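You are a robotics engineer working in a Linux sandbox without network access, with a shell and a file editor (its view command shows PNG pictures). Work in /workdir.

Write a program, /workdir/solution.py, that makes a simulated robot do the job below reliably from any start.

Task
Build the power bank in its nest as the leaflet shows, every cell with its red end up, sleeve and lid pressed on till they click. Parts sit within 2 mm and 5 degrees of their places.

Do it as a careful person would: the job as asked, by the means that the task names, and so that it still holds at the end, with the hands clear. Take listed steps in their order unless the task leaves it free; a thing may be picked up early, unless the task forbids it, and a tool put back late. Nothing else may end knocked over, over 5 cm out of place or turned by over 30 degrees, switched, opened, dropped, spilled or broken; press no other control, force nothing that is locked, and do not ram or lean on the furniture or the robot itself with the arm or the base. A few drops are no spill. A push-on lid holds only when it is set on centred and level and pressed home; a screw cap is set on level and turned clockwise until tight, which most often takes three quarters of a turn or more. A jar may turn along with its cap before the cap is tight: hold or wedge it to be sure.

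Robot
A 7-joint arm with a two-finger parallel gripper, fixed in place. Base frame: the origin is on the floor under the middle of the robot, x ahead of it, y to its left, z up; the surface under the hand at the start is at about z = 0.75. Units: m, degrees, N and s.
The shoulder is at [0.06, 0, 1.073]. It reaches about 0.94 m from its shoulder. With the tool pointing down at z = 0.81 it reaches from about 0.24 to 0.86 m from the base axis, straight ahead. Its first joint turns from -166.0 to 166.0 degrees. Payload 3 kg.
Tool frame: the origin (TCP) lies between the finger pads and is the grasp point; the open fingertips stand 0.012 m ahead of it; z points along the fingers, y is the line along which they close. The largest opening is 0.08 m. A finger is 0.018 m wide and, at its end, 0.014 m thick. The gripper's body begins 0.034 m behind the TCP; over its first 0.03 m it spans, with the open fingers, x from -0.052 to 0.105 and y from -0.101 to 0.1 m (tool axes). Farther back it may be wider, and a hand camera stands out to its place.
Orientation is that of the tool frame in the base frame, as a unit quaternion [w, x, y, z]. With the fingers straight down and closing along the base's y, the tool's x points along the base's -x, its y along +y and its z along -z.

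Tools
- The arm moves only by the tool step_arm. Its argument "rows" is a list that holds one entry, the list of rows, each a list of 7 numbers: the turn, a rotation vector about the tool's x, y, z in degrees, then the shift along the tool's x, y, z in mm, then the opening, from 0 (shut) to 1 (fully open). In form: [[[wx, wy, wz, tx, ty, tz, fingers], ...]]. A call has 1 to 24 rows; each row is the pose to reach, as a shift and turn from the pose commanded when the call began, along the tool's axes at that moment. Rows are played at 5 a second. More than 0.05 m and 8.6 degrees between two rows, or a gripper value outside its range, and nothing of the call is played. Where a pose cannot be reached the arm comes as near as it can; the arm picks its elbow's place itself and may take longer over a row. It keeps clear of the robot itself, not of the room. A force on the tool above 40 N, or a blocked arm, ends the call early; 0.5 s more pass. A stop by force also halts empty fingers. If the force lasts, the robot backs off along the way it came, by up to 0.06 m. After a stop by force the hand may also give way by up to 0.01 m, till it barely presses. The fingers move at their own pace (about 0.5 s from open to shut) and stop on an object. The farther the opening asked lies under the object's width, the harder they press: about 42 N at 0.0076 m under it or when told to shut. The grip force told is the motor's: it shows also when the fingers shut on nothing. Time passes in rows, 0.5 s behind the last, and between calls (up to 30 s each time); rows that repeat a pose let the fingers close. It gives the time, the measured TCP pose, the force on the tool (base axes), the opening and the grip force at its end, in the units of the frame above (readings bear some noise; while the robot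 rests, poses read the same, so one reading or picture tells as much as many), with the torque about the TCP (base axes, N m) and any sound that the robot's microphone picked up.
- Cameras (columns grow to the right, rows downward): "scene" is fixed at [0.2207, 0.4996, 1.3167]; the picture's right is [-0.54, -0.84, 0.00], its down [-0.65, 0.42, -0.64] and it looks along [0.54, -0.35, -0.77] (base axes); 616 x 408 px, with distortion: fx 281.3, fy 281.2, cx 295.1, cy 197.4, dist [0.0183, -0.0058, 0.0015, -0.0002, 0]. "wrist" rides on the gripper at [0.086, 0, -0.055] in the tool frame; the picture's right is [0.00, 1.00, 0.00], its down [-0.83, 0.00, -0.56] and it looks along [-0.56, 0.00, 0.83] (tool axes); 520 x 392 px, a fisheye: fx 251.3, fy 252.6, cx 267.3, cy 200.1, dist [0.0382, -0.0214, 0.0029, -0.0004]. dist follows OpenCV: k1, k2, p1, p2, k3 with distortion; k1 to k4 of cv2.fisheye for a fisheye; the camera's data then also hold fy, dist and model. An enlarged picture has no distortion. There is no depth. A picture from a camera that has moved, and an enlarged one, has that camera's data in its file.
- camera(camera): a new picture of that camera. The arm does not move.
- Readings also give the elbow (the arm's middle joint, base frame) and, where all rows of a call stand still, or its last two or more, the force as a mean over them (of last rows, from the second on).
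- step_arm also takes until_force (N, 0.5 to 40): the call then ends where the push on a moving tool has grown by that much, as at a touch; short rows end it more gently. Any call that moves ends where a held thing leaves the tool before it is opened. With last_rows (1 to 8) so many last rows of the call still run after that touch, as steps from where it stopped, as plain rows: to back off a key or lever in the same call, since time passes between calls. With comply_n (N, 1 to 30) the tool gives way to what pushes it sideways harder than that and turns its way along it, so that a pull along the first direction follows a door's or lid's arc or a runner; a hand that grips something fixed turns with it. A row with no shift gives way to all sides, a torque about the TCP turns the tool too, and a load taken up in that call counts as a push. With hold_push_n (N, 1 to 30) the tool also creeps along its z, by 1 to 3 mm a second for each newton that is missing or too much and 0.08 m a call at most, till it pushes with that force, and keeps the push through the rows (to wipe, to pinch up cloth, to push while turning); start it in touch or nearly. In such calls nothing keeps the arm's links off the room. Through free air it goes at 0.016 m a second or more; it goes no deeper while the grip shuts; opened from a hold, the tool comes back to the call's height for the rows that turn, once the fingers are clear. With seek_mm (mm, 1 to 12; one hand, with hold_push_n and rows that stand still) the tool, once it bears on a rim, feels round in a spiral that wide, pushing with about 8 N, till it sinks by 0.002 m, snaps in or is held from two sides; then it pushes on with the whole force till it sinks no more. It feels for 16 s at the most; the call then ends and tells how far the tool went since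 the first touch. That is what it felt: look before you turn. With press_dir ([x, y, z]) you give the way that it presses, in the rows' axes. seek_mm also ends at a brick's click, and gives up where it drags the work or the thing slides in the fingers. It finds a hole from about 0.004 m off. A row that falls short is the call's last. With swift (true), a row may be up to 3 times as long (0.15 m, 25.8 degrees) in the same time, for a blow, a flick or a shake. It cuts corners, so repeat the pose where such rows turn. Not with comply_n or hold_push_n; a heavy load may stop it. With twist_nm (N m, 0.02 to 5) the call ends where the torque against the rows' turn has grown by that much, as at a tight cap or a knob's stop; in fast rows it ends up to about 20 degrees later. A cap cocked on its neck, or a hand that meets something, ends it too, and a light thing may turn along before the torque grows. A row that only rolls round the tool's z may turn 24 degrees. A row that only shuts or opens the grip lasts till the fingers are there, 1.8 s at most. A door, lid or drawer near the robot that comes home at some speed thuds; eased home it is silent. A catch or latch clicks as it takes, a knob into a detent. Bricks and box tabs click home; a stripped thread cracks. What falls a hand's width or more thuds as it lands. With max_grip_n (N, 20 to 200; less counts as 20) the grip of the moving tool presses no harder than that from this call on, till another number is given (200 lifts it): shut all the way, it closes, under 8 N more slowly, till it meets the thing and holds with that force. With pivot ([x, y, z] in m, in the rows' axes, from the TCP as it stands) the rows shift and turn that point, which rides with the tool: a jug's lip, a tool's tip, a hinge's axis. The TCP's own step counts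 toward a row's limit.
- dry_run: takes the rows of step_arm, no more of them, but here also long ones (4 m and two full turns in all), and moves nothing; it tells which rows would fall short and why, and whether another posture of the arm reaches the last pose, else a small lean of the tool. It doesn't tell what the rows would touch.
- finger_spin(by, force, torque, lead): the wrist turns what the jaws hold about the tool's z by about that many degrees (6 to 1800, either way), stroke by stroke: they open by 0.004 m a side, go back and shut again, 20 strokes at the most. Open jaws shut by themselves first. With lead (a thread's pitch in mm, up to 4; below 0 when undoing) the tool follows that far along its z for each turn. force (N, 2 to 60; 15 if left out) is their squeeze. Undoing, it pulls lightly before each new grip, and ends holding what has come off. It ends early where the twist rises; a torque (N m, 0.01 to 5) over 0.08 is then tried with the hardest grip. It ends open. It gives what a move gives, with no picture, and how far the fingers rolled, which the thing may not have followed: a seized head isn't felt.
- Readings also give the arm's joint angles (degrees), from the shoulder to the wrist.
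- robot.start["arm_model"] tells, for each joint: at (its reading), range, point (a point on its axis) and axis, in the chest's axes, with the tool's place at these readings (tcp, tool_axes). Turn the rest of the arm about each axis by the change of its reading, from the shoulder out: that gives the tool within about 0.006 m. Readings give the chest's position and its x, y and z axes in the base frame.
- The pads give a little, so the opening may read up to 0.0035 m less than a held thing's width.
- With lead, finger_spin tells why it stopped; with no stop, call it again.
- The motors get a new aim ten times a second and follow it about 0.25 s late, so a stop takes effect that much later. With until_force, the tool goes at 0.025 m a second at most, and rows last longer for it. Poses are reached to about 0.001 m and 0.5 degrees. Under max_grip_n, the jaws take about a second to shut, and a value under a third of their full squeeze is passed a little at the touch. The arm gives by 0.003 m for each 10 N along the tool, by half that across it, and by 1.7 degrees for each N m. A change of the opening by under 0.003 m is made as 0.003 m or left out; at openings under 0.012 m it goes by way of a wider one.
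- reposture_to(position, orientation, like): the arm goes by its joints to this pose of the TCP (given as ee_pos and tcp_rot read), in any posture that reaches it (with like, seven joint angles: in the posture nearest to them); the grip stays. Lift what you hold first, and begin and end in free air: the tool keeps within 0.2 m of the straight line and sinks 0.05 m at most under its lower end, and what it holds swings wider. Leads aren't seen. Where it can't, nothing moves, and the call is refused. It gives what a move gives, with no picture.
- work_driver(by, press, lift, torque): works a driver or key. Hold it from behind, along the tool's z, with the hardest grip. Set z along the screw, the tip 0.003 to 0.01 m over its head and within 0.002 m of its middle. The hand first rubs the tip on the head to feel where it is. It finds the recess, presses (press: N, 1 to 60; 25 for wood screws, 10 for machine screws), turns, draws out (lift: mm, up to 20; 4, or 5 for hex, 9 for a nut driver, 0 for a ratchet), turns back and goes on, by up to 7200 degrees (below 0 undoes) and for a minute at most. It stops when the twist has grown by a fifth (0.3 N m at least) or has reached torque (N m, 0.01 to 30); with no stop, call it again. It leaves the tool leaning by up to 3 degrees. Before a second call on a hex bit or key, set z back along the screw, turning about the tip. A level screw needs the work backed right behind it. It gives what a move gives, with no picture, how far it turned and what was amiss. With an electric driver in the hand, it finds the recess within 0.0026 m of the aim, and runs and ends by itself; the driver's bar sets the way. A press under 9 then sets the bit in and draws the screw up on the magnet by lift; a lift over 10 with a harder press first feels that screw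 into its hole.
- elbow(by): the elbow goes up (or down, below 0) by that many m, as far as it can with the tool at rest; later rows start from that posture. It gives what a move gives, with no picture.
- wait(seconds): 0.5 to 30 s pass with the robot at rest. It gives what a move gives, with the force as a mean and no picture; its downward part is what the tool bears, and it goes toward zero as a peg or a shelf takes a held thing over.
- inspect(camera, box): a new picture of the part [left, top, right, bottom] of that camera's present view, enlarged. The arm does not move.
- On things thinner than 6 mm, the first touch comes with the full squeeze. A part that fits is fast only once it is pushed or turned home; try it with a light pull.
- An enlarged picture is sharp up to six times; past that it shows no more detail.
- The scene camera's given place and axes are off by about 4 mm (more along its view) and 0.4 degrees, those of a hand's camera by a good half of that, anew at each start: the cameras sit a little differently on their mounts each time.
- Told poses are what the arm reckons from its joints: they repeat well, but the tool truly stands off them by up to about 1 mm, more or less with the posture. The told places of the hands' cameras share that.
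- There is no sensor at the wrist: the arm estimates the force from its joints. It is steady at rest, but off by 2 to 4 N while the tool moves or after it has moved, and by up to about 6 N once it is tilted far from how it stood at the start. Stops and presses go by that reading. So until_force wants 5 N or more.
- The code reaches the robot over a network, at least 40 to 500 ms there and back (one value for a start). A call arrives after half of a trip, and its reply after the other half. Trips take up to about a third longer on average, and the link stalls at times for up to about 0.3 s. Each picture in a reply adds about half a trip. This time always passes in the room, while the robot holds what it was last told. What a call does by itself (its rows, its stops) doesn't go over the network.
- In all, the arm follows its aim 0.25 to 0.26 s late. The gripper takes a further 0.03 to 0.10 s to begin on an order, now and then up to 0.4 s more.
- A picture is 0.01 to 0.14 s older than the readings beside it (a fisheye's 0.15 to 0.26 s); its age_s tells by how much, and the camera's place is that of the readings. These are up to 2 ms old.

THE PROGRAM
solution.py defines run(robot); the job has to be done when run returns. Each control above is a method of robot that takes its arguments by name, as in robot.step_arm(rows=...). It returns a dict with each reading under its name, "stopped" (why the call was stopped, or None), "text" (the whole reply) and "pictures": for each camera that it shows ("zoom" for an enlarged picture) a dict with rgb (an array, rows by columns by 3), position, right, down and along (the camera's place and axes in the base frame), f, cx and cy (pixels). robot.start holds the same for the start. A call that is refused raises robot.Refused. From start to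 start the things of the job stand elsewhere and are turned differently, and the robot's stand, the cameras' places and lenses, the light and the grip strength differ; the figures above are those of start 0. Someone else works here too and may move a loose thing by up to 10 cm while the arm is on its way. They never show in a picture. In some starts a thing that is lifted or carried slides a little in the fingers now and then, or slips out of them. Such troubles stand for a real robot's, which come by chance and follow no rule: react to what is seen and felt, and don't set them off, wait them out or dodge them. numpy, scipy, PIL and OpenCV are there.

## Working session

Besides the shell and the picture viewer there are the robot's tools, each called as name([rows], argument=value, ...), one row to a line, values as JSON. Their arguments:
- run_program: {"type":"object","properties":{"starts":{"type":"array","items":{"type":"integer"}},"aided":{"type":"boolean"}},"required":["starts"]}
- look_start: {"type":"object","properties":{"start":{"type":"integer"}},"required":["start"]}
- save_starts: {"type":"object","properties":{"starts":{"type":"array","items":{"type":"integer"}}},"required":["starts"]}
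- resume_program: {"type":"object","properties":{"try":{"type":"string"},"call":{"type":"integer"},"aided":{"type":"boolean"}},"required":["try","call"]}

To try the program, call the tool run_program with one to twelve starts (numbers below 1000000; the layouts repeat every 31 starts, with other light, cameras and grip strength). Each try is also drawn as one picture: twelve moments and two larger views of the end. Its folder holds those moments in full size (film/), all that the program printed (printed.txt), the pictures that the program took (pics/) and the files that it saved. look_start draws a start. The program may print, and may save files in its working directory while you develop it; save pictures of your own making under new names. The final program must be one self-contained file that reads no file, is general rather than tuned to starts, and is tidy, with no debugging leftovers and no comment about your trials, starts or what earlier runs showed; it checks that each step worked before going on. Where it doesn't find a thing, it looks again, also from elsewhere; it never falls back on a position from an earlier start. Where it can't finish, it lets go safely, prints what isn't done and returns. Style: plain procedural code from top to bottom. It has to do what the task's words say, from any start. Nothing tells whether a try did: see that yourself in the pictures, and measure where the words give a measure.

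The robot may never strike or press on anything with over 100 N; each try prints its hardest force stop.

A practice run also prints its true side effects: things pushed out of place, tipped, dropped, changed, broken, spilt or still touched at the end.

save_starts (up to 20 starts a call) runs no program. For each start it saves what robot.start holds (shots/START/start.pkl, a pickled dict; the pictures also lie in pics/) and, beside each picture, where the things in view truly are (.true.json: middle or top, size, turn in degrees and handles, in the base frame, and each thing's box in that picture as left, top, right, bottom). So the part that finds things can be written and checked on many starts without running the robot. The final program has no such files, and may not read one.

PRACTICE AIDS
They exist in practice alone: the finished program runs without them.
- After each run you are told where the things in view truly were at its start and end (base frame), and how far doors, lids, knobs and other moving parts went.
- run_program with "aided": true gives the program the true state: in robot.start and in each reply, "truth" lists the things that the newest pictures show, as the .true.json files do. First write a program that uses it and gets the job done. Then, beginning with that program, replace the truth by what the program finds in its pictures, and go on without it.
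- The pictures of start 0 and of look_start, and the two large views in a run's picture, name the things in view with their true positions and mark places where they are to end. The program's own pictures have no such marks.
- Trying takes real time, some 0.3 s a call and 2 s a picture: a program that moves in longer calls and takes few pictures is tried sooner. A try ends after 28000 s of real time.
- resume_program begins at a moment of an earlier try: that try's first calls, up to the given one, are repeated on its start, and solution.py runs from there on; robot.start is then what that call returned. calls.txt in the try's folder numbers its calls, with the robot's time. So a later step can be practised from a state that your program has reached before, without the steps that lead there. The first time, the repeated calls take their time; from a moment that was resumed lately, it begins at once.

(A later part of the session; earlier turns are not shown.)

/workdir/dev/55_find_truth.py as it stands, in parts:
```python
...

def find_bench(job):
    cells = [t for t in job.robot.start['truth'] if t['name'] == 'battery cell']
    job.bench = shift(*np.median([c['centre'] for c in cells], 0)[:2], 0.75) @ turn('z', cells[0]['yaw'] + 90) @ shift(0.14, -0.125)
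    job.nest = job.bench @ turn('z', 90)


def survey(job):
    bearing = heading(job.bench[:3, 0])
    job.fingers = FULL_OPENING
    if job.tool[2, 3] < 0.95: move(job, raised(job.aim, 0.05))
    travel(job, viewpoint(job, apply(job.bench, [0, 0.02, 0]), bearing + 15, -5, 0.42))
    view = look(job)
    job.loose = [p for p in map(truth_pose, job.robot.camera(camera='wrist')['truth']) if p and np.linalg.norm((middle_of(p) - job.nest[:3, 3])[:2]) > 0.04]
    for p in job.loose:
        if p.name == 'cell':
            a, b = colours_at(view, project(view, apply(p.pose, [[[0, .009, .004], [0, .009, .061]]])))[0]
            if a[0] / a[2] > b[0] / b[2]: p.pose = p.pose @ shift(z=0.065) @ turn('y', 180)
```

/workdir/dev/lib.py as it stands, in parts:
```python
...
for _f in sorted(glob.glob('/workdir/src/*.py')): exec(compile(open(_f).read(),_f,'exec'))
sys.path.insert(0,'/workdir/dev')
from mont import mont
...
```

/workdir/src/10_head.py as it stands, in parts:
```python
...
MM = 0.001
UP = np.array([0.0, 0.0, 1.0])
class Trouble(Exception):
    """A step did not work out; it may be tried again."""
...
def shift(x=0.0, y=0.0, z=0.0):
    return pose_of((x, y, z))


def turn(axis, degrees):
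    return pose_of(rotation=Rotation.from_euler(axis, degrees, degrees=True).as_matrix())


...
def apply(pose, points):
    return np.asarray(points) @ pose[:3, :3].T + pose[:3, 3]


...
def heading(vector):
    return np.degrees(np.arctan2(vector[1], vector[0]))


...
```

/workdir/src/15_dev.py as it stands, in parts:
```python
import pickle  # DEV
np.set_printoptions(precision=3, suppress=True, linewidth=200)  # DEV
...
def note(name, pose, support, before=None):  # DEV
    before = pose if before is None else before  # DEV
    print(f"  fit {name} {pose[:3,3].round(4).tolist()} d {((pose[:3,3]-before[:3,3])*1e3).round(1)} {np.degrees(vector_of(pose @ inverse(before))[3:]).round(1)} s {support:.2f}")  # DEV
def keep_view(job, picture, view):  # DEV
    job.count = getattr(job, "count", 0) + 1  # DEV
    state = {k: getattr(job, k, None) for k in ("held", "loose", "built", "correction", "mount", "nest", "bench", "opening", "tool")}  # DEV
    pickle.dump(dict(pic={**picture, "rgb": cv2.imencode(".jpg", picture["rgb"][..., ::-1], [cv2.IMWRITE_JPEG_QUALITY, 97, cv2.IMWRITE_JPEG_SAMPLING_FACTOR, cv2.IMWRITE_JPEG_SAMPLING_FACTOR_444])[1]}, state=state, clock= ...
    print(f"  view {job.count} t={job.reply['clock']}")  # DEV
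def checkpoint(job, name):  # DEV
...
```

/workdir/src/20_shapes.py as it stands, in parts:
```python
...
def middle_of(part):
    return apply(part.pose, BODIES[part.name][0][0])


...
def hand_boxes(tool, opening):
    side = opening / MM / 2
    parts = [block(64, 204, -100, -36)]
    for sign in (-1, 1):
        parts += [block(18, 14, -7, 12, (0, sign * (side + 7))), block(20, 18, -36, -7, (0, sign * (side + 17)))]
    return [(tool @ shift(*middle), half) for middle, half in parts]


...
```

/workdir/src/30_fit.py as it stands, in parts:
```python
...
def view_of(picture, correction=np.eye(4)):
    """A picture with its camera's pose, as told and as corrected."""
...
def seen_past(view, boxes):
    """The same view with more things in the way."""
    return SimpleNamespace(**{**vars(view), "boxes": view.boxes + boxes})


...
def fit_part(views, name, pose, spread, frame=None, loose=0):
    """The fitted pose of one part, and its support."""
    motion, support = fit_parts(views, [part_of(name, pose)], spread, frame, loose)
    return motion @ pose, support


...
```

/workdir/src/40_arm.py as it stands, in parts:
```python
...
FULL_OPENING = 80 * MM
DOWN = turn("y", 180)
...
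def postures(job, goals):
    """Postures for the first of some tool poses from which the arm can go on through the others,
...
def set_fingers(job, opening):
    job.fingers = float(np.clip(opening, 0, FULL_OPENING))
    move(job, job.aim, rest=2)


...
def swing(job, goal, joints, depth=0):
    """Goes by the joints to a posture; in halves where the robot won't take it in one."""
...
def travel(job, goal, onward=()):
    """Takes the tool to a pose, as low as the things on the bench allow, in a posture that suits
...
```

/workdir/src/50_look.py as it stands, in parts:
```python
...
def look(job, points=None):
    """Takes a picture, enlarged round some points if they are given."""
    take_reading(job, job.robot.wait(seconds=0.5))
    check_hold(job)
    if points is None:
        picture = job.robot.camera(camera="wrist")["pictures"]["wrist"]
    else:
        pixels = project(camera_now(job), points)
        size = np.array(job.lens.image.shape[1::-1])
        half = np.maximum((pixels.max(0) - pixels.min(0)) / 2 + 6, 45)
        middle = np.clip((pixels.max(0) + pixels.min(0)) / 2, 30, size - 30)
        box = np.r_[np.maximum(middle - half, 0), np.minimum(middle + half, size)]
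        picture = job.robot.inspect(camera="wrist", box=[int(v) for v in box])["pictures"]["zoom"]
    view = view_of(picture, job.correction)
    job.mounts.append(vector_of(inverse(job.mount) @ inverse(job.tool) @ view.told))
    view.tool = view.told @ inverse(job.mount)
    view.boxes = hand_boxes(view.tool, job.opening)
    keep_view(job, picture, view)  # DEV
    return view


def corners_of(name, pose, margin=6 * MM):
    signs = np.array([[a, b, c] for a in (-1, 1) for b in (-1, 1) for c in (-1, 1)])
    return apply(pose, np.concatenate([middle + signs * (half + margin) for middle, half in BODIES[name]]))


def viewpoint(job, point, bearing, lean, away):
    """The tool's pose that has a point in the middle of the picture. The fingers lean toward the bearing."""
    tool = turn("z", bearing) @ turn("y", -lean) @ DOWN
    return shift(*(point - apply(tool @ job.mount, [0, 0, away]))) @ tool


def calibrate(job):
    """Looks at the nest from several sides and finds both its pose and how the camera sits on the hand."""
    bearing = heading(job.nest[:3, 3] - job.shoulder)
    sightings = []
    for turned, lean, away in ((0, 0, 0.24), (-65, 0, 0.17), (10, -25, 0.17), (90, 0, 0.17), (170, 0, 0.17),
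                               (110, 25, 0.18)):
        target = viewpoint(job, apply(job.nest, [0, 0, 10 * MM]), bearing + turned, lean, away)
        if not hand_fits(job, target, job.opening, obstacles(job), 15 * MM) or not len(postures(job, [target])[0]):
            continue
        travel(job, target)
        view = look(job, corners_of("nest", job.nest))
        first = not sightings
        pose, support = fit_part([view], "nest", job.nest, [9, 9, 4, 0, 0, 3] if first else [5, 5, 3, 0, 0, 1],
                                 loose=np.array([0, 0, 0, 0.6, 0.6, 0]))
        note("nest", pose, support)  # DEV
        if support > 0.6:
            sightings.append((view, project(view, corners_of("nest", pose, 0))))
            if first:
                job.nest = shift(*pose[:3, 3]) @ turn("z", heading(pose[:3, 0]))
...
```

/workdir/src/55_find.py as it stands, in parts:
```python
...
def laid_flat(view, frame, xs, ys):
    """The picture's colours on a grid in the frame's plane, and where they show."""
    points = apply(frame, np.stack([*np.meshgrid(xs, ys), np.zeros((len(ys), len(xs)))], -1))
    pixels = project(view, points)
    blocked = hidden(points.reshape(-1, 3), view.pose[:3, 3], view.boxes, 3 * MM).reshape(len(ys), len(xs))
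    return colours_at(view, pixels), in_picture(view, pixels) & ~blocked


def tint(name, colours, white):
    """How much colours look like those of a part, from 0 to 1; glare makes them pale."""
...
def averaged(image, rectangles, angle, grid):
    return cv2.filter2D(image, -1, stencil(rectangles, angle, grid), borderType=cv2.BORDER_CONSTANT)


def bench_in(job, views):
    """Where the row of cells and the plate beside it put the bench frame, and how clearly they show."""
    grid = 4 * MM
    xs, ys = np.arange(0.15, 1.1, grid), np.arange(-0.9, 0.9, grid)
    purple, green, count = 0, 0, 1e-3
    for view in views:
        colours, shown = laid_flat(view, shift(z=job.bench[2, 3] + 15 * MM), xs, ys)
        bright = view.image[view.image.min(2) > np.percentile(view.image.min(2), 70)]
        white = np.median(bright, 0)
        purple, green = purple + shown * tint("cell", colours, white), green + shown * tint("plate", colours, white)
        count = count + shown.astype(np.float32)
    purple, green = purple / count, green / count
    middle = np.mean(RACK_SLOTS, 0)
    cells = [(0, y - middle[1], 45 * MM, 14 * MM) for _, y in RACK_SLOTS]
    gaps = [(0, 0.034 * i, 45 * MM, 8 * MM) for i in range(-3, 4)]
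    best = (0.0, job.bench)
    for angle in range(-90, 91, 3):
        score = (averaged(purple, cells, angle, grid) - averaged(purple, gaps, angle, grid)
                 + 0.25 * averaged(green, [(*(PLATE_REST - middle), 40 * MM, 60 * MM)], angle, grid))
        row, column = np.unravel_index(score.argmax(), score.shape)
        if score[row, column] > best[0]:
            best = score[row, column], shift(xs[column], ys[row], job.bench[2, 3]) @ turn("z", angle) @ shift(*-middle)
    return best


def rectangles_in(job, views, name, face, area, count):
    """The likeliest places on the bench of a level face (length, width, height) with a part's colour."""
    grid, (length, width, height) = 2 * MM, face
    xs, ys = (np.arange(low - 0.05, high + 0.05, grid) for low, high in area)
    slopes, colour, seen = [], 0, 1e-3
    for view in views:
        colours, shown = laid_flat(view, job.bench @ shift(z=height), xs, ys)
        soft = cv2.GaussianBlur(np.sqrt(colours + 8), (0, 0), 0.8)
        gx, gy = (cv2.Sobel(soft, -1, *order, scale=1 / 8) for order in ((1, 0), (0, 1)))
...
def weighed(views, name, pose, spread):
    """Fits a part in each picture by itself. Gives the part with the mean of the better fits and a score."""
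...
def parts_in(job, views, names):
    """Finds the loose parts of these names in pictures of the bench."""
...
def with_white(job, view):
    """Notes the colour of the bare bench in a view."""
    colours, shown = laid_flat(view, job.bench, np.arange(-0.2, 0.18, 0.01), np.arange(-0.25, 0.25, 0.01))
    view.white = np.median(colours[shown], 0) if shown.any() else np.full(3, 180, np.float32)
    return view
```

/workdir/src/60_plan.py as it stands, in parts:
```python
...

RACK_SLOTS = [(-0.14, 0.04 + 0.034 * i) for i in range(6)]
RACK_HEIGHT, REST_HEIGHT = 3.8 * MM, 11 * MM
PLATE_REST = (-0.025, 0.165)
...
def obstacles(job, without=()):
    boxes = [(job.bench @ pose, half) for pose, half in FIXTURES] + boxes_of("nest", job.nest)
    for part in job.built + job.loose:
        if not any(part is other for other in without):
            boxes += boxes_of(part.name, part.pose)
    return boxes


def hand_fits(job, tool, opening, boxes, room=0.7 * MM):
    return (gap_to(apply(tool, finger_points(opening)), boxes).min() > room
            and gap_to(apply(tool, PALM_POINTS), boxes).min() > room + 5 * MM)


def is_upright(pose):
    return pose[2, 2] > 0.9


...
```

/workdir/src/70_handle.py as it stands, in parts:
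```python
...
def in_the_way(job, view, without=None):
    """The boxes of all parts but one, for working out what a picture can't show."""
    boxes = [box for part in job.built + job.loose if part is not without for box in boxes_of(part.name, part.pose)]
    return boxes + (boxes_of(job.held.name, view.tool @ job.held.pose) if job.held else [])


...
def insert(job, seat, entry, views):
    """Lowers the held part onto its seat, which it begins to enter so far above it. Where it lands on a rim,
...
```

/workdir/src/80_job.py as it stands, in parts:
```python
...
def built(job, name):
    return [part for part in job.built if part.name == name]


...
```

View /workdir/pics/a.png

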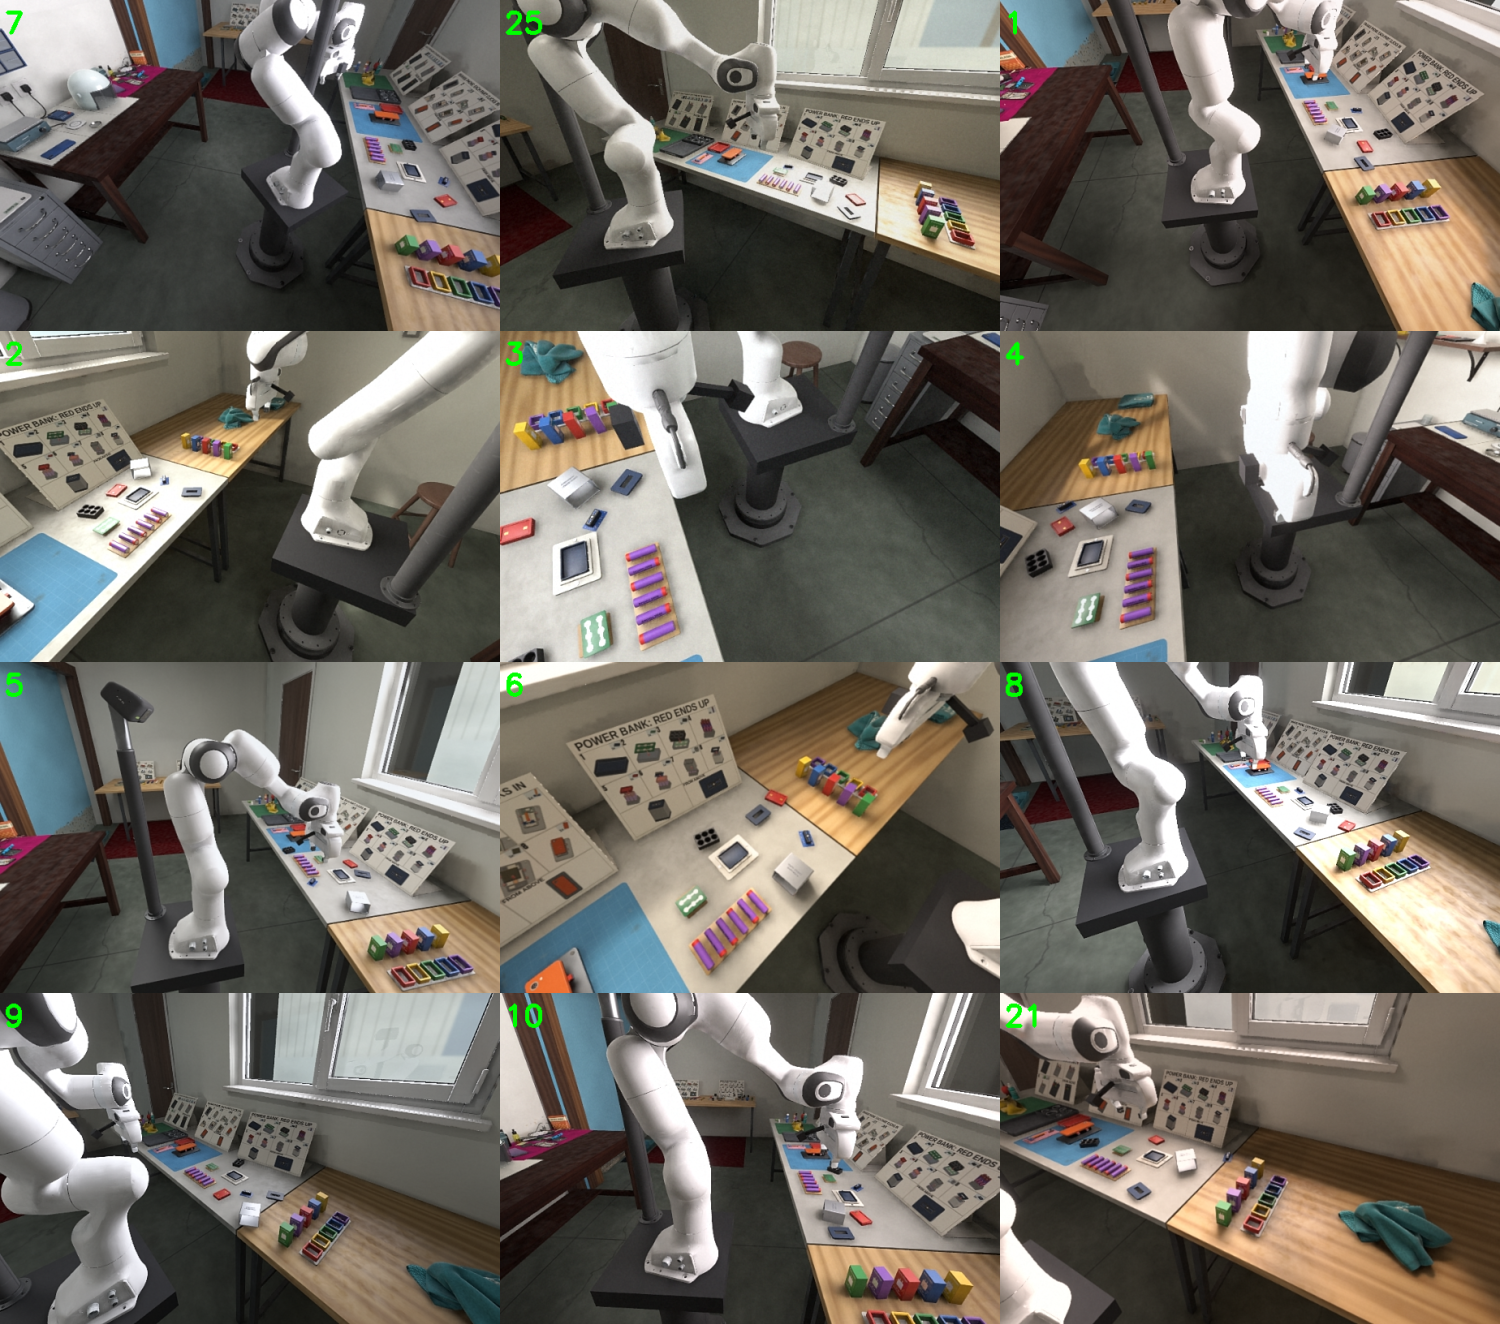

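```bash
cd /workdir
python - <<'E'
def sub(f,a,b,n=1):
    s=open(f).read(); assert a in s,(f,a); open(f,'w').write(s.replace(a,b) if n==0 else s.replace(a,b,n))
f='src/55_find.py'
s=open(f).read()
a=s.index('def bench_in(');b=s.index('def rectangles_in(')
s=s[:a]+'''def bench_in(job, views):
    """Where the row of cells puts the bench frame, and how clearly the row shows."""
    grid, level = 4 * MM, job.bench[2, 3]
    xs, ys = np.arange(-0.6, 1.1, grid), np.arange(-1.0, 1.0, grid)
    purple, seen = 0, 1e-3
    for view in views:
        colours, shown = laid_flat(view, shift(z=level + 15 * MM), xs, ys)
        white = np.median(view.image[view.image.min(2) >= np.percentile(view.image.min(2), 70)], 0)
        purple, seen = purple + shown * tint("cell", colours, white), seen + shown.astype(np.float32)
    middle = np.mean(RACK_SLOTS, 0)
    cells = [(0, y - middle[1], 45 * MM, 14 * MM) for _, y in RACK_SLOTS]
    gaps = [(0, RACK_PITCH * i, 45 * MM, 8 * MM) for i in range(-3, 4)]
    best = (0.0, job.bench)
    for angle in range(0, 180, 3):
        score = averaged(purple / seen, cells, angle, grid) - averaged(purple / seen, gaps, angle, grid)
        row, column = np.unravel_index(score.argmax(), score.shape)
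        if score[row, column] > best[0]:
            rack = shift(xs[column], ys[row], level) @ turn("z", angle)
            facing = 0 if rack[:3, 0] @ (rack[:3, 3] - job.shoulder) > 0 else 180
            best = score[row, column], rack @ turn("z", facing) @ shift(*-middle)
    return best


'''+s[b:]
s+='''def lettering_lean(view, pose):
    """Above 0 if the two lines of lettering on a lying sleeve stand upright along its z, the shorter over
    the longer; below 0 if they stand on their heads; 0 if they can't be read."""
    side = 1 if pose[2, 1] > 0 else -1
    face = pose @ shift(0, side * 26.5 * MM, 36 * MM) @ turn("x", 90)
    colours, shown = laid_flat(view, face, np.arange(-31, 31, 0.25) * MM, np.arange(-16, 16, 0.25) * MM)
    grey = cv2.GaussianBlur(colours.mean(-1), (0, 0), 1)
    ink = 1 - grey / ndimage.grey_closing(grey, 15)
    ink = ink > max(0.04, 0.35 * np.percentile(ink, 98))
    lower, upper = (np.nonzero(half)[1] for half in np.split(ink, 2))
    if not shown.all() or min(len(lower), len(upper)) < 400 or ink[:16].sum() + ink[-16:].sum() > 0.1 * ink.sum():
        return 0
    longer = np.ptp(np.percentile(lower, [2, 98])) / np.ptp(np.percentile(upper, [2, 98])) - 1
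    print("lettering", round(longer, 2), len(lower), len(upper))  # DEV
    return longer if 0.07 < abs(longer) < 0.35 else 0


def study_sleeve(job, part):
    """Looks closely at a sleeve that lies on its face, to tell its open ends from its sides
    and its top from its bottom."""
    middle = middle_of(part)
    outward = heading(middle - job.shoulder)
    ways = [shift(*middle) @ turn("z", way) @ shift(*-middle) @ part.pose for way in (0, 90)]
    diagonals = heading(part.pose[:3, 2]) + np.array([45, 135, 225, 315])
    supports = np.zeros(2)
    for bearing in sorted(diagonals, key=lambda bearing: abs((bearing - outward - 20 + 180) % 360 - 180))[:3]:
        if not go_to_look(job, middle, bearing, 5, 0.25):
            continue
        view = look(job, corners_of("sleeve", part.pose, 10 * MM))
        view = seen_past(view, in_the_way(job, view, part))
        fits = [fit_part([view], "sleeve", pose, [4, 4, 0.7, 0, 0, 4]) for pose in ways]
        supports += [support for _, support in fits]
        note("sleeve?", fits[0][0], fits[0][1]); note("sleeve?", fits[1][0], fits[1][1])  # DEV
        part.pose = fits[supports.argmax()][0]
        for pose, _ in fits:
            lean = lettering_lean(view, pose)
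            if lean:
                part.pose = pose if lean > 0 else pose @ shift(z=72 * MM) @ turn("y", 180)
                return


def overview(job, attempt):
    """Pictures of the whole bench from three sides; from a little elsewhere at each attempt."""
    set_fingers(job, FULL_OPENING)
    stack = [(job.nest @ shift(z=part.pose[2, 3] - job.nest[2, 3] + 10 * MM), np.array([36, 25, 45]) * MM)
             for part in job.built[-1:]]
    views, swerve = [], (0, 25, -25)[attempt % 3]
    for y, bearing, away in ((-0.1, -75, 0.36), (0.02, 15, 0.4), (0.15, 85, 0.36)):
        point = apply(job.bench, [-0.02, y, 0])
        if go_to_look(job, point, heading(job.bench[:3, 0]) + bearing + swerve, -10, away):
            views.append(with_white(job, seen_past(look(job), stack)))
    if not views:
        raise Trouble("the arm can't get to where it would see the bench")
    return views


def look_round(job):
    """Gives pictures of the surroundings, more of them each time."""
    pictures = job.robot.start["pictures"]
    fixed, first = view_of(pictures["scene"]), view_of(pictures["wrist"])
    first.boxes = hand_boxes(job.tool, job.opening)
    yield [fixed, first]
    yield [first]
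    yield [fixed]
    for bearing in (0, 50, -50, 100):
        goal = shift(*job.shoulder[:2], job.bench[2, 3] + 0.33) @ turn("z", bearing) @ shift(0.5) @ DOWN
        swing(job, goal, postures(job, [goal])[0][0])
        yield [look(job)]


def find_nest(job):
    """Finds the bench by its row of cells and then the nest on it. Gives pictures of the bench."""
    for attempt, views in enumerate(look_round(job)):
        clearness, bench = bench_in(job, views)
        print("bench", round(clearness, 2), bench[:2, 3], round(heading(bench[:3, 0])))  # DEV
        if clearness < 0.3:
            continue
        job.bench, job.nest = bench, bench @ turn("z", 90)
        views = overview(job, attempt)
        places = rectangles_in(job, views, "nest", np.array([75, 53, 17]) * MM, ((-0.05, 0.05), (-0.05, 0.05)), 3)
        nests = [weighed(views, "nest", place, [4, 4, 1, 0, 0, 4]) for place in places]
        nest = max(nests, key=lambda nest: nest.score, default=None)
        if nest and nest.score > 0.45:
            flip = 0 if nest.pose[:3, 0] @ job.nest[:3, 0] > 0 else 180
            job.nest = shift(*nest.pose[:2, 3], bench[2, 3]) @ turn("z", heading(nest.pose[:3, 0]) + flip)
            job.bench = job.nest @ turn("z", -90)
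            note("nest", job.nest, nest.score)  # DEV
            return views
    raise Trouble("the nest was not found")


def survey(job, views):
    """Takes stock of the loose parts. Those that lie as before stay as they were known."""
    known, parts = job.loose, parts_in(job, views, STEPS[len(job.built):])
    for part in parts:
        part.new = True
        for old in known:
            if old.name == part.name and np.linalg.norm(middle_of(old) - middle_of(part)) < 5 * MM:
                part.moves, part.new = old.moves, False
                if part.name == "sleeve":
                    part.pose = old.pose
    job.loose = parts
    print("survey", [(p.name, round(p.score, 2)) for p in parts])  # DEV
    for part in parts:
        if part.name == "sleeve" and part.new and abs(part.pose[2, 1]) > 0.9:
            study_sleeve(job, part)
    compare(job)  # DEV


'''
open(f,'w').write(s)
sub('src/60_plan.py','RACK_SLOTS = [(-0.14, 0.04 + 0.034 * i) for i in range(6)]','RACK_PITCH = 34 * MM\nRACK_SLOTS = [(-0.14, 0.04 + RACK_PITCH * i) for i in range(6)]')
sub('src/60_plan.py','RACK_HEIGHT, REST_HEIGHT = 3.8 * MM, 11 * MM','RACK_HEIGHT = 3.8 * MM')
sub('src/50_look.py','''def calibrate(job):''','''def go_to_look(job, point, bearing, lean, away):
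    """Takes the camera to such a viewpoint, if the arm can. Tells whether it did."""
    target = viewpoint(job, point, bearing, lean, away)
    if not hand_fits(job, target, job.opening, obstacles(job), 15 * MM) or not len(postures(job, [target])[0]):
        return False
    travel(job, target)
    return True


def calibrate(job):''')
sub('src/50_look.py','''        target = viewpoint(job, apply(job.nest, [0, 0, 10 * MM]), bearing + turned, lean, away)
        if not hand_fits(job, target, job.opening, obstacles(job), 15 * MM) or not len(postures(job, [target])[0]):
            continue
        travel(job, target)
''','''        if not go_to_look(job, apply(job.nest, [0, 0, 10 * MM]), bearing + turned, lean, away):
            continue
''')
sub('src/80_job.py','''      find_bench(job)
      survey(job)
      calibrate(job)''','''      job.bench = job.nest = shift(z=BENCH_HEIGHT)
      survey(job, find_nest(job))
      if ONLY_SURVEY: return  # DEV
      calibrate(job)''')
sub('src/80_job.py','''                survey(job)''','''                survey(job, overview(job, attempt))''')
sub('src/80_job.py','''STEPS = ''','''BENCH_HEIGHT = 0.75
STEPS = ''')
E
cat >> src/15_dev.py <<'E'
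ONLY_SURVEY = True  # DEV
def compare(job):  # DEV
    things = {tuple(t["centre"]): t for t in job.seen}.values(); out = ""  # DEV
    for p in job.loose:  # DEV
        ts = [t for t in things if t["name"].endswith(p.name) and (p.name != "cell" or "battery" in t["name"])]  # DEV
        if ts:  # DEV
            t = min(ts, key=lambda t: np.linalg.norm(t["centre"] - middle_of(p))); axis = p.pose[:3, 0] if is_upright(p.pose) else np.cross(UP, p.pose[:3, 2])  # DEV
            out += f" {p.name[:3]} {np.linalg.norm((t['centre'] - middle_of(p))[:2]) * 1e3:.0f}/{(heading(axis) - t['yaw'] + 90) % (360 if p.name == 'sleeve' else 180) - 90:.0f}"  # DEV
    print("errors", out)  # DEV
E
python - <<'E'
def sub(f,a,b,n=1):
    s=open(f).read(); assert a in s,(f,a); open(f,'w').write(s.replace(a,b) if n==0 else s.replace(a,b,n))
sub('/workdir/src/15_dev.py','''    print(f"  view {job.count} t={job.reply['clock']}")  # DEV''','''    job.seen = getattr(job, "seen", [])[-60:] + list(job.picture_truth or [])  # DEV
    open("log.txt", "a").write(f"  view {job.count} t={job.reply['clock']}\\n")  # DEV''')
sub('/workdir/src/15_dev.py','truth=job.reply.get("truth")','truth=job.picture_truth')
sub('/workdir/src/15_dev.py','import pickle  # DEV','''import pickle, builtins  # DEV
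def print(*a):  # DEV
    builtins.print(*a, file=open("log.txt", "a"))  # DEV
    if str(a[0]).startswith(("TROUBLE", "errors", "Not done", "Done")): builtins.print(*a)  # DEV''')
sub('/workdir/src/50_look.py','''        picture = job.robot.camera(camera="wrist")["pictures"]["wrist"]''','''        reply = job.robot.camera(camera="wrist")''')
sub('/workdir/src/50_look.py','''        picture = job.robot.inspect(camera="wrist", box=[int(v) for v in box])["pictures"]["zoom"]
''','''        reply = job.robot.inspect(camera="wrist", box=[int(v) for v in box])
    picture = reply["pictures"]["wrist" if points is None else "zoom"]
    job.picture_truth = reply.get("truth")  # DEV
''')
sub('/workdir/dev/lib.py',"sys.path.insert(0,'/workdir/dev')","del print\nsys.path.insert(0,'/workdir/dev')")
E
dev/build.sh; cat dev/mock.txt dev/mock2.txt | grep "FAIL\|SHORT"; pkill -f mock.py
```

```text
1556 solution.py
1 35s pla>12^4 spa>0^3 cel cel>0^12 cel cel>12^9 cel cel>12^19 cel cel>12^19 cel cel>12^19 cel~1 cel>12^19 cap>0^9 FAIL board: there is no way to take the board
```

run_program(starts=[38,56,59,36,33,37], aided=true)

```text
start 38: the program ran to its end; ended at 36 s after 13 calls; force stops 0; side effects: none; picture: runs/009_start38/film.png
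truly, at the start (base frame, m): contact plate middle [0.099, 0.665, 0.762], turned -45.0 degrees; cell spacer middle [0.118, 0.754, 0.76], turned 136.0 degrees; battery cell middle [-0.014, 0.615, 0.763], turned -45.0 degrees; battery cell middle [0.01, 0.591, 0.763], turned -45.0 degrees; battery cell middle [0.034, 0.567, 0.763], turned -45.0 degrees; battery cell middle [0.058, 0.543, 0.763], turned -45.0 degrees; battery cell middle [0.082, 0.519, 0.763], turned -45.0 degrees; battery cell middle [0.106, 0.495, 0.763], turned -45.0 degrees; contact cap middle [0.401, 0.517, 0.756], turned 75.0 degrees; socket board middle [0.346, 0.638, 0.758], turned -76.0 degrees; metal sleeve middle [0.223, 0.389, 0.776], turned -41.0 degrees; power bank lid middle [0.393, 0.357, 0.755], turned -122.0 degrees; charger box middle [0.514, 0.241, 0.786], turned -41.0 degrees; charger box middle [0.558, 0.285, 0.786], turned -48.0 degrees; charger box middle [0.47, 0.197, 0.786], turned -38.0 degrees; charger box middle [0.602, 0.329, 0.786], turned -51.0 degrees
truly, at the end (base frame, m): contact plate middle [0.099, 0.665, 0.762], turned -45.0 degrees; cell spacer middle [0.118, 0.754, 0.76], turned 136.0 degrees; battery cell middle [-0.014, 0.615, 0.763], turned -45.0 degrees; battery cell middle [0.01, 0.591, 0.763], turned -45.0 degrees; battery cell middle [0.034, 0.567, 0.763], turned -45.0 degrees; battery cell middle [0.058, 0.543, 0.763], turned -45.0 degrees; battery cell middle [0.082, 0.519, 0.763], turned -45.0 degrees; battery cell middle [0.106, 0.495, 0.763], turned -45.0 degrees; contact cap middle [0.401, 0.517, 0.756], turned 75.0 degrees; socket board middle [0.346, 0.638, 0.758], turned -76.0 degrees; metal sleeve middle [0.223, 0.389, 0.776], turned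 -41.0 degrees; power bank lid middle [0.393, 0.357, 0.755], turned -122.0 degrees; power bank foot middle [0.233, 0.566, 0.762], turned -45.0 degrees; charger box middle [0.47, 0.197, 0.786], turned -38.0 degrees; charger box middle [0.514, 0.241, 0.786], turned -41.0 degrees; charger box middle [0.426, 0.153, 0.786], turned -42.0 degrees
errors  lid 2/1 pla 3/0 cel 1/0 cel 7/-0 cel 2/-0 cel 3/0 cel 7/0 cel 2/0 boa 2/-0 sle 1/0 cap 5/-0 spa 6/-1

start 56: the program ran to its end; ended at 34 s after 13 calls; force stops 0; side effects: none; picture: runs/009_start56/film.png
truly, at the start (base frame, m): contact plate middle [0.665, 0.24, 0.762], turned -45.0 degrees; cell spacer middle [0.899, 0.091, 0.76], turned 119.0 degrees; battery cell middle [0.551, 0.191, 0.763], turned -45.0 degrees; battery cell middle [0.576, 0.167, 0.763], turned -45.0 degrees; battery cell middle [0.6, 0.143, 0.763], turned -45.0 degrees; battery cell middle [0.623, 0.119, 0.763], turned -45.0 degrees; battery cell middle [0.648, 0.095, 0.763], turned -45.0 degrees; battery cell middle [0.672, 0.071, 0.763], turned -45.0 degrees; contact cap middle [0.88, -0.05, 0.756], turned -90.0 degrees; socket board middle [0.73, 0.282, 0.758], turned 148.0 degrees; metal sleeve middle [0.761, 0.014, 0.776], turned 131.0 degrees; power bank lid middle [0.798, -0.112, 0.755], turned 89.0 degrees
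truly, at the end (base frame, m): contact plate middle [0.665, 0.24, 0.762], turned -45.0 degrees; cell spacer middle [0.899, 0.091, 0.76], turned 119.0 degrees; battery cell middle [0.551, 0.191, 0.763], turned -45.0 degrees; battery cell middle [0.576, 0.167, 0.763], turned -45.0 degrees; battery cell middle [0.6, 0.143, 0.763], turned -45.0 degrees; battery cell middle [0.623, 0.119, 0.763], turned -45.0 degrees; battery cell middle [0.648, 0.095, 0.763], turned -45.0 degrees; battery cell middle [0.672, 0.071, 0.763], turned -45.0 degrees; contact cap middle [0.88, -0.05, 0.756], turned -90.0 degrees; socket board middle [0.73, 0.282, 0.758], turned 148.0 degrees; metal sleeve middle [0.761, 0.014, 0.776], turned 131.0 degrees; power bank lid middle [0.798, -0.112, 0.755], turned 89.0 degrees; power bank foot middle [0.799, 0.141, 0.762], turned -45.0 degrees; leaflet middle [0.986, 0.302, 0.883], turned -56.0 degrees; charger box middle [0.992, -0.271, 0.786], turned -42.0 degrees; charger box middle [1.036, -0.227, 0.786], turned -38.0 degrees
errors  pla 1/0 cel 3/-1 cel 3/-1 cel 3/-0 cel 8/-0 cel 1/-1 cel 2/-0 lid 2/0 boa 1/0 sle 1/-0 cap 4/1 spa 2/0

start 59: the program ran to its end; ended at 13 s after 10 calls; force stops 0; side effects: none; picture: runs/009_start59/film.png
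truly, at the start (base frame, m): contact plate middle [0.69, 0.4, 0.762], turned -90.0 degrees; cell spacer middle [0.757, 0.499, 0.76], turned -2.0 degrees; battery cell middle [0.575, 0.446, 0.763], turned -90.0 degrees; battery cell middle [0.575, 0.411, 0.763], turned -90.0 degrees; battery cell middle [0.575, 0.377, 0.763], turned -90.0 degrees; battery cell middle [0.575, 0.344, 0.763], turned -90.0 degrees; battery cell middle [0.575, 0.309, 0.763], turned -90.0 degrees; battery cell middle [0.575, 0.276, 0.763], turned -90.0 degrees; contact cap middle [0.661, 0.036, 0.756], turned -150.0 degrees; socket board middle [0.536, 0.207, 0.758], turned -52.0 degrees; metal sleeve middle [0.784, 0.136, 0.786], turned 177.0 degrees; power bank lid middle [0.551, 0.113, 0.755], turned -61.0 degrees; power bank foot middle [0.715, 0.235, 0.762], turned -90.0 degrees
truly, at the end (base frame, m): contact plate middle [0.69, 0.4, 0.762], turned -90.0 degrees; cell spacer middle [0.757, 0.499, 0.76], turned -2.0 degrees; battery cell middle [0.575, 0.446, 0.763], turned -90.0 degrees; battery cell middle [0.575, 0.411, 0.763], turned -90.0 degrees; battery cell middle [0.575, 0.377, 0.763], turned -90.0 degrees; battery cell middle [0.575, 0.344, 0.763], turned -90.0 degrees; battery cell middle [0.575, 0.309, 0.763], turned -90.0 degrees; battery cell middle [0.575, 0.276, 0.763], turned -90.0 degrees; contact cap middle [0.661, 0.036, 0.756], turned -150.0 degrees; socket board middle [0.536, 0.207, 0.758], turned -52.0 degrees; metal sleeve middle [0.784, 0.136, 0.786], turned 177.0 degrees; power bank lid middle [0.551, 0.113, 0.755], turned -61.0 degrees; power bank foot middle [0.715, 0.235, 0.762], turned -90.0 degrees; leaflet middle [0.977, 0.253, 0.883], turned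 -83.0 degrees
errors  pla 2/0 cel 3/-0 cel 4/-0 cel 5/-0 cel 5/-0 lid 4/1 boa 2/0 sle 2/0 cel 4/-0 cel 4/-0 cap 2/1 spa 4/-1

start 36: the program ran to its end; ended at 36 s after 13 calls; force stops 0; side effects: none; picture: runs/009_start36/film.png
truly, at the start (base frame, m): contact plate middle [0.74, 0.4, 0.762], turned -90.0 degrees; cell spacer middle [0.598, 0.536, 0.76], turned 14.0 degrees; battery cell middle [0.625, 0.445, 0.763], turned -90.0 degrees; battery cell middle [0.625, 0.411, 0.763], turned -90.0 degrees; battery cell middle [0.625, 0.377, 0.763], turned -90.0 degrees; battery cell middle [0.625, 0.343, 0.763], turned -90.0 degrees; battery cell middle [0.625, 0.309, 0.763], turned -90.0 degrees; battery cell middle [0.625, 0.275, 0.763], turned -90.0 degrees; contact cap middle [0.885, 0.325, 0.756], turned 99.0 degrees; socket board middle [0.593, 0.215, 0.758], turned 38.0 degrees; metal sleeve middle [0.701, 0.024, 0.776], turned -22.0 degrees; power bank lid middle [0.884, 0.223, 0.755], turned 149.0 degrees; charger box middle [0.61, -0.193, 0.786], turned -87.0 degrees
truly, at the end (base frame, m): contact plate middle [0.74, 0.4, 0.762], turned -90.0 degrees; cell spacer middle [0.598, 0.536, 0.76], turned 14.0 degrees; battery cell middle [0.625, 0.445, 0.763], turned -90.0 degrees; battery cell middle [0.625, 0.411, 0.763], turned -90.0 degrees; battery cell middle [0.625, 0.377, 0.763], turned -90.0 degrees; battery cell middle [0.625, 0.343, 0.763], turned -90.0 degrees; battery cell middle [0.625, 0.309, 0.763], turned -90.0 degrees; battery cell middle [0.625, 0.275, 0.763], turned -90.0 degrees; contact cap middle [0.885, 0.325, 0.756], turned 99.0 degrees; socket board middle [0.593, 0.215, 0.758], turned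 38.0 degrees; metal sleeve middle [0.701, 0.024, 0.776], turned -22.0 degrees; power bank lid middle [0.884, 0.223, 0.755], turned 149.0 degrees; charger box middle [0.61, -0.193, 0.786], turned -87.0 degrees; charger box middle [0.672, -0.193, 0.786], turned -83.0 degrees; charger box middle [0.734, -0.193, 0.786], turned -86.0 degrees; charger box middle [0.796, -0.193, 0.786], turned -93.0 degrees
errors  pla 2/-0 cel 2/-0 cel 1/-0 cel 1/-0 cel 1/-0 cel 2/-0 cel 2/-0 lid 2/0 cap 1/-1 boa 2/-0 sle 2/0 spa 4/-0

start 33: the program ran to its end; ended at 31 s after 13 calls; force stops 0; side effects: none; picture: runs/009_start33/film.png
truly, at the start (base frame, m): contact plate middle [0.685, 0.35, 0.762], turned -90.0 degrees; cell spacer middle [0.794, 0.327, 0.76], turned -163.0 degrees; battery cell middle [0.575, 0.395, 0.763], turned -90.0 degrees; battery cell middle [0.575, 0.361, 0.763], turned -90.0 degrees; battery cell middle [0.575, 0.327, 0.763], turned -90.0 degrees; battery cell middle [0.575, 0.293, 0.763], turned -90.0 degrees; battery cell middle [0.575, 0.259, 0.763], turned -90.0 degrees; battery cell middle [0.575, 0.225, 0.763], turned -90.0 degrees; contact cap middle [0.819, 0.196, 0.756], turned 103.0 degrees; socket board middle [0.702, 0.057, 0.758], turned 133.0 degrees; metal sleeve middle [0.829, 0.053, 0.776], turned 47.0 degrees; power bank lid middle [0.548, 0.074, 0.755], turned 28.0 degrees
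truly, at the end (base frame, m): contact plate middle [0.685, 0.35, 0.762], turned -90.0 degrees; cell spacer middle [0.794, 0.327, 0.76], turned -163.0 degrees; battery cell middle [0.575, 0.395, 0.763], turned -90.0 degrees; battery cell middle [0.575, 0.361, 0.763], turned -90.0 degrees; battery cell middle [0.575, 0.327, 0.763], turned -90.0 degrees; battery cell middle [0.575, 0.293, 0.763], turned -90.0 degrees; battery cell middle [0.575, 0.259, 0.763], turned -90.0 degrees; battery cell middle [0.575, 0.225, 0.763], turned -90.0 degrees; contact cap middle [0.819, 0.196, 0.756], turned 103.0 degrees; socket board middle [0.702, 0.057, 0.758], turned 133.0 degrees; metal sleeve middle [0.829, 0.053, 0.776], turned 47.0 degrees; power bank lid middle [0.548, 0.074, 0.755], turned 28.0 degrees; power bank foot middle [0.715, 0.185, 0.762], turned -90.0 degrees; leaflet middle [1.008, 0.164, 0.883], turned -88.0 degrees; charger box middle [0.746, -0.243, 0.786], turned -93.0 degrees; charger box middle [0.808, -0.243, 0.786], turned -96.0 degrees
errors  cel 2/-0 pla 6/1 cel 2/-1 cel 3/-0 cel 2/-1 cel 2/-1 cel 3/-0 lid 1/0 cap 2/0 boa 2/-0 sle 2/0 spa 6/-0

start 37: the program ran to its end; ended at 33 s after 13 calls; force stops 0; side effects: none; picture: runs/009_start37/film.png
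truly, at the start (base frame, m): contact plate middle [0.59, 0.5, 0.762], turned -90.0 degrees; cell spacer middle [0.714, 0.361, 0.76], turned 76.0 degrees; battery cell middle [0.475, 0.546, 0.763], turned -90.0 degrees; battery cell middle [0.475, 0.511, 0.763], turned -90.0 degrees; battery cell middle [0.475, 0.477, 0.763], turned -90.0 degrees; battery cell middle [0.475, 0.444, 0.763], turned -90.0 degrees; battery cell middle [0.475, 0.409, 0.763], turned -90.0 degrees; battery cell middle [0.475, 0.376, 0.763], turned -90.0 degrees; contact cap middle [0.687, 0.074, 0.756], turned -164.0 degrees; socket board middle [0.511, 0.124, 0.758], turned -35.0 degrees; metal sleeve middle [0.462, 0.258, 0.776], turned -177.0 degrees; power bank lid middle [0.675, 0.175, 0.755], turned 92.0 degrees
truly, at the end (base frame, m): contact plate middle [0.59, 0.5, 0.762], turned -90.0 degrees; cell spacer middle [0.714, 0.361, 0.76], turned 76.0 degrees; battery cell middle [0.475, 0.546, 0.763], turned -90.0 degrees; battery cell middle [0.475, 0.511, 0.763], turned -90.0 degrees; battery cell middle [0.475, 0.477, 0.763], turned -90.0 degrees; battery cell middle [0.475, 0.444, 0.763], turned -90.0 degrees; battery cell middle [0.475, 0.409, 0.763], turned -90.0 degrees; battery cell middle [0.475, 0.376, 0.763], turned -90.0 degrees; contact cap middle [0.687, 0.074, 0.756], turned -164.0 degrees; socket board middle [0.511, 0.124, 0.758], turned -35.0 degrees; metal sleeve middle [0.462, 0.258, 0.776], turned -177.0 degrees; power bank lid middle [0.675, 0.175, 0.755], turned 92.0 degrees; power bank foot middle [0.615, 0.335, 0.762], turned -90.0 degrees; charger box middle [0.522, -0.093, 0.786], turned -83.0 degrees; charger box middle [0.46, -0.093, 0.786], turned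 -87.0 degrees; charger box middle [0.584, -0.093, 0.786], turned -86.0 degrees
errors  cel 1/0 pla 1/0 cel 1/-0 cel 0/0 cel 2/-0 cel 1/0 cel 1/0 boa 1/0 sle 3/0 lid 1/0 cap 2/0 spa 1/0
```

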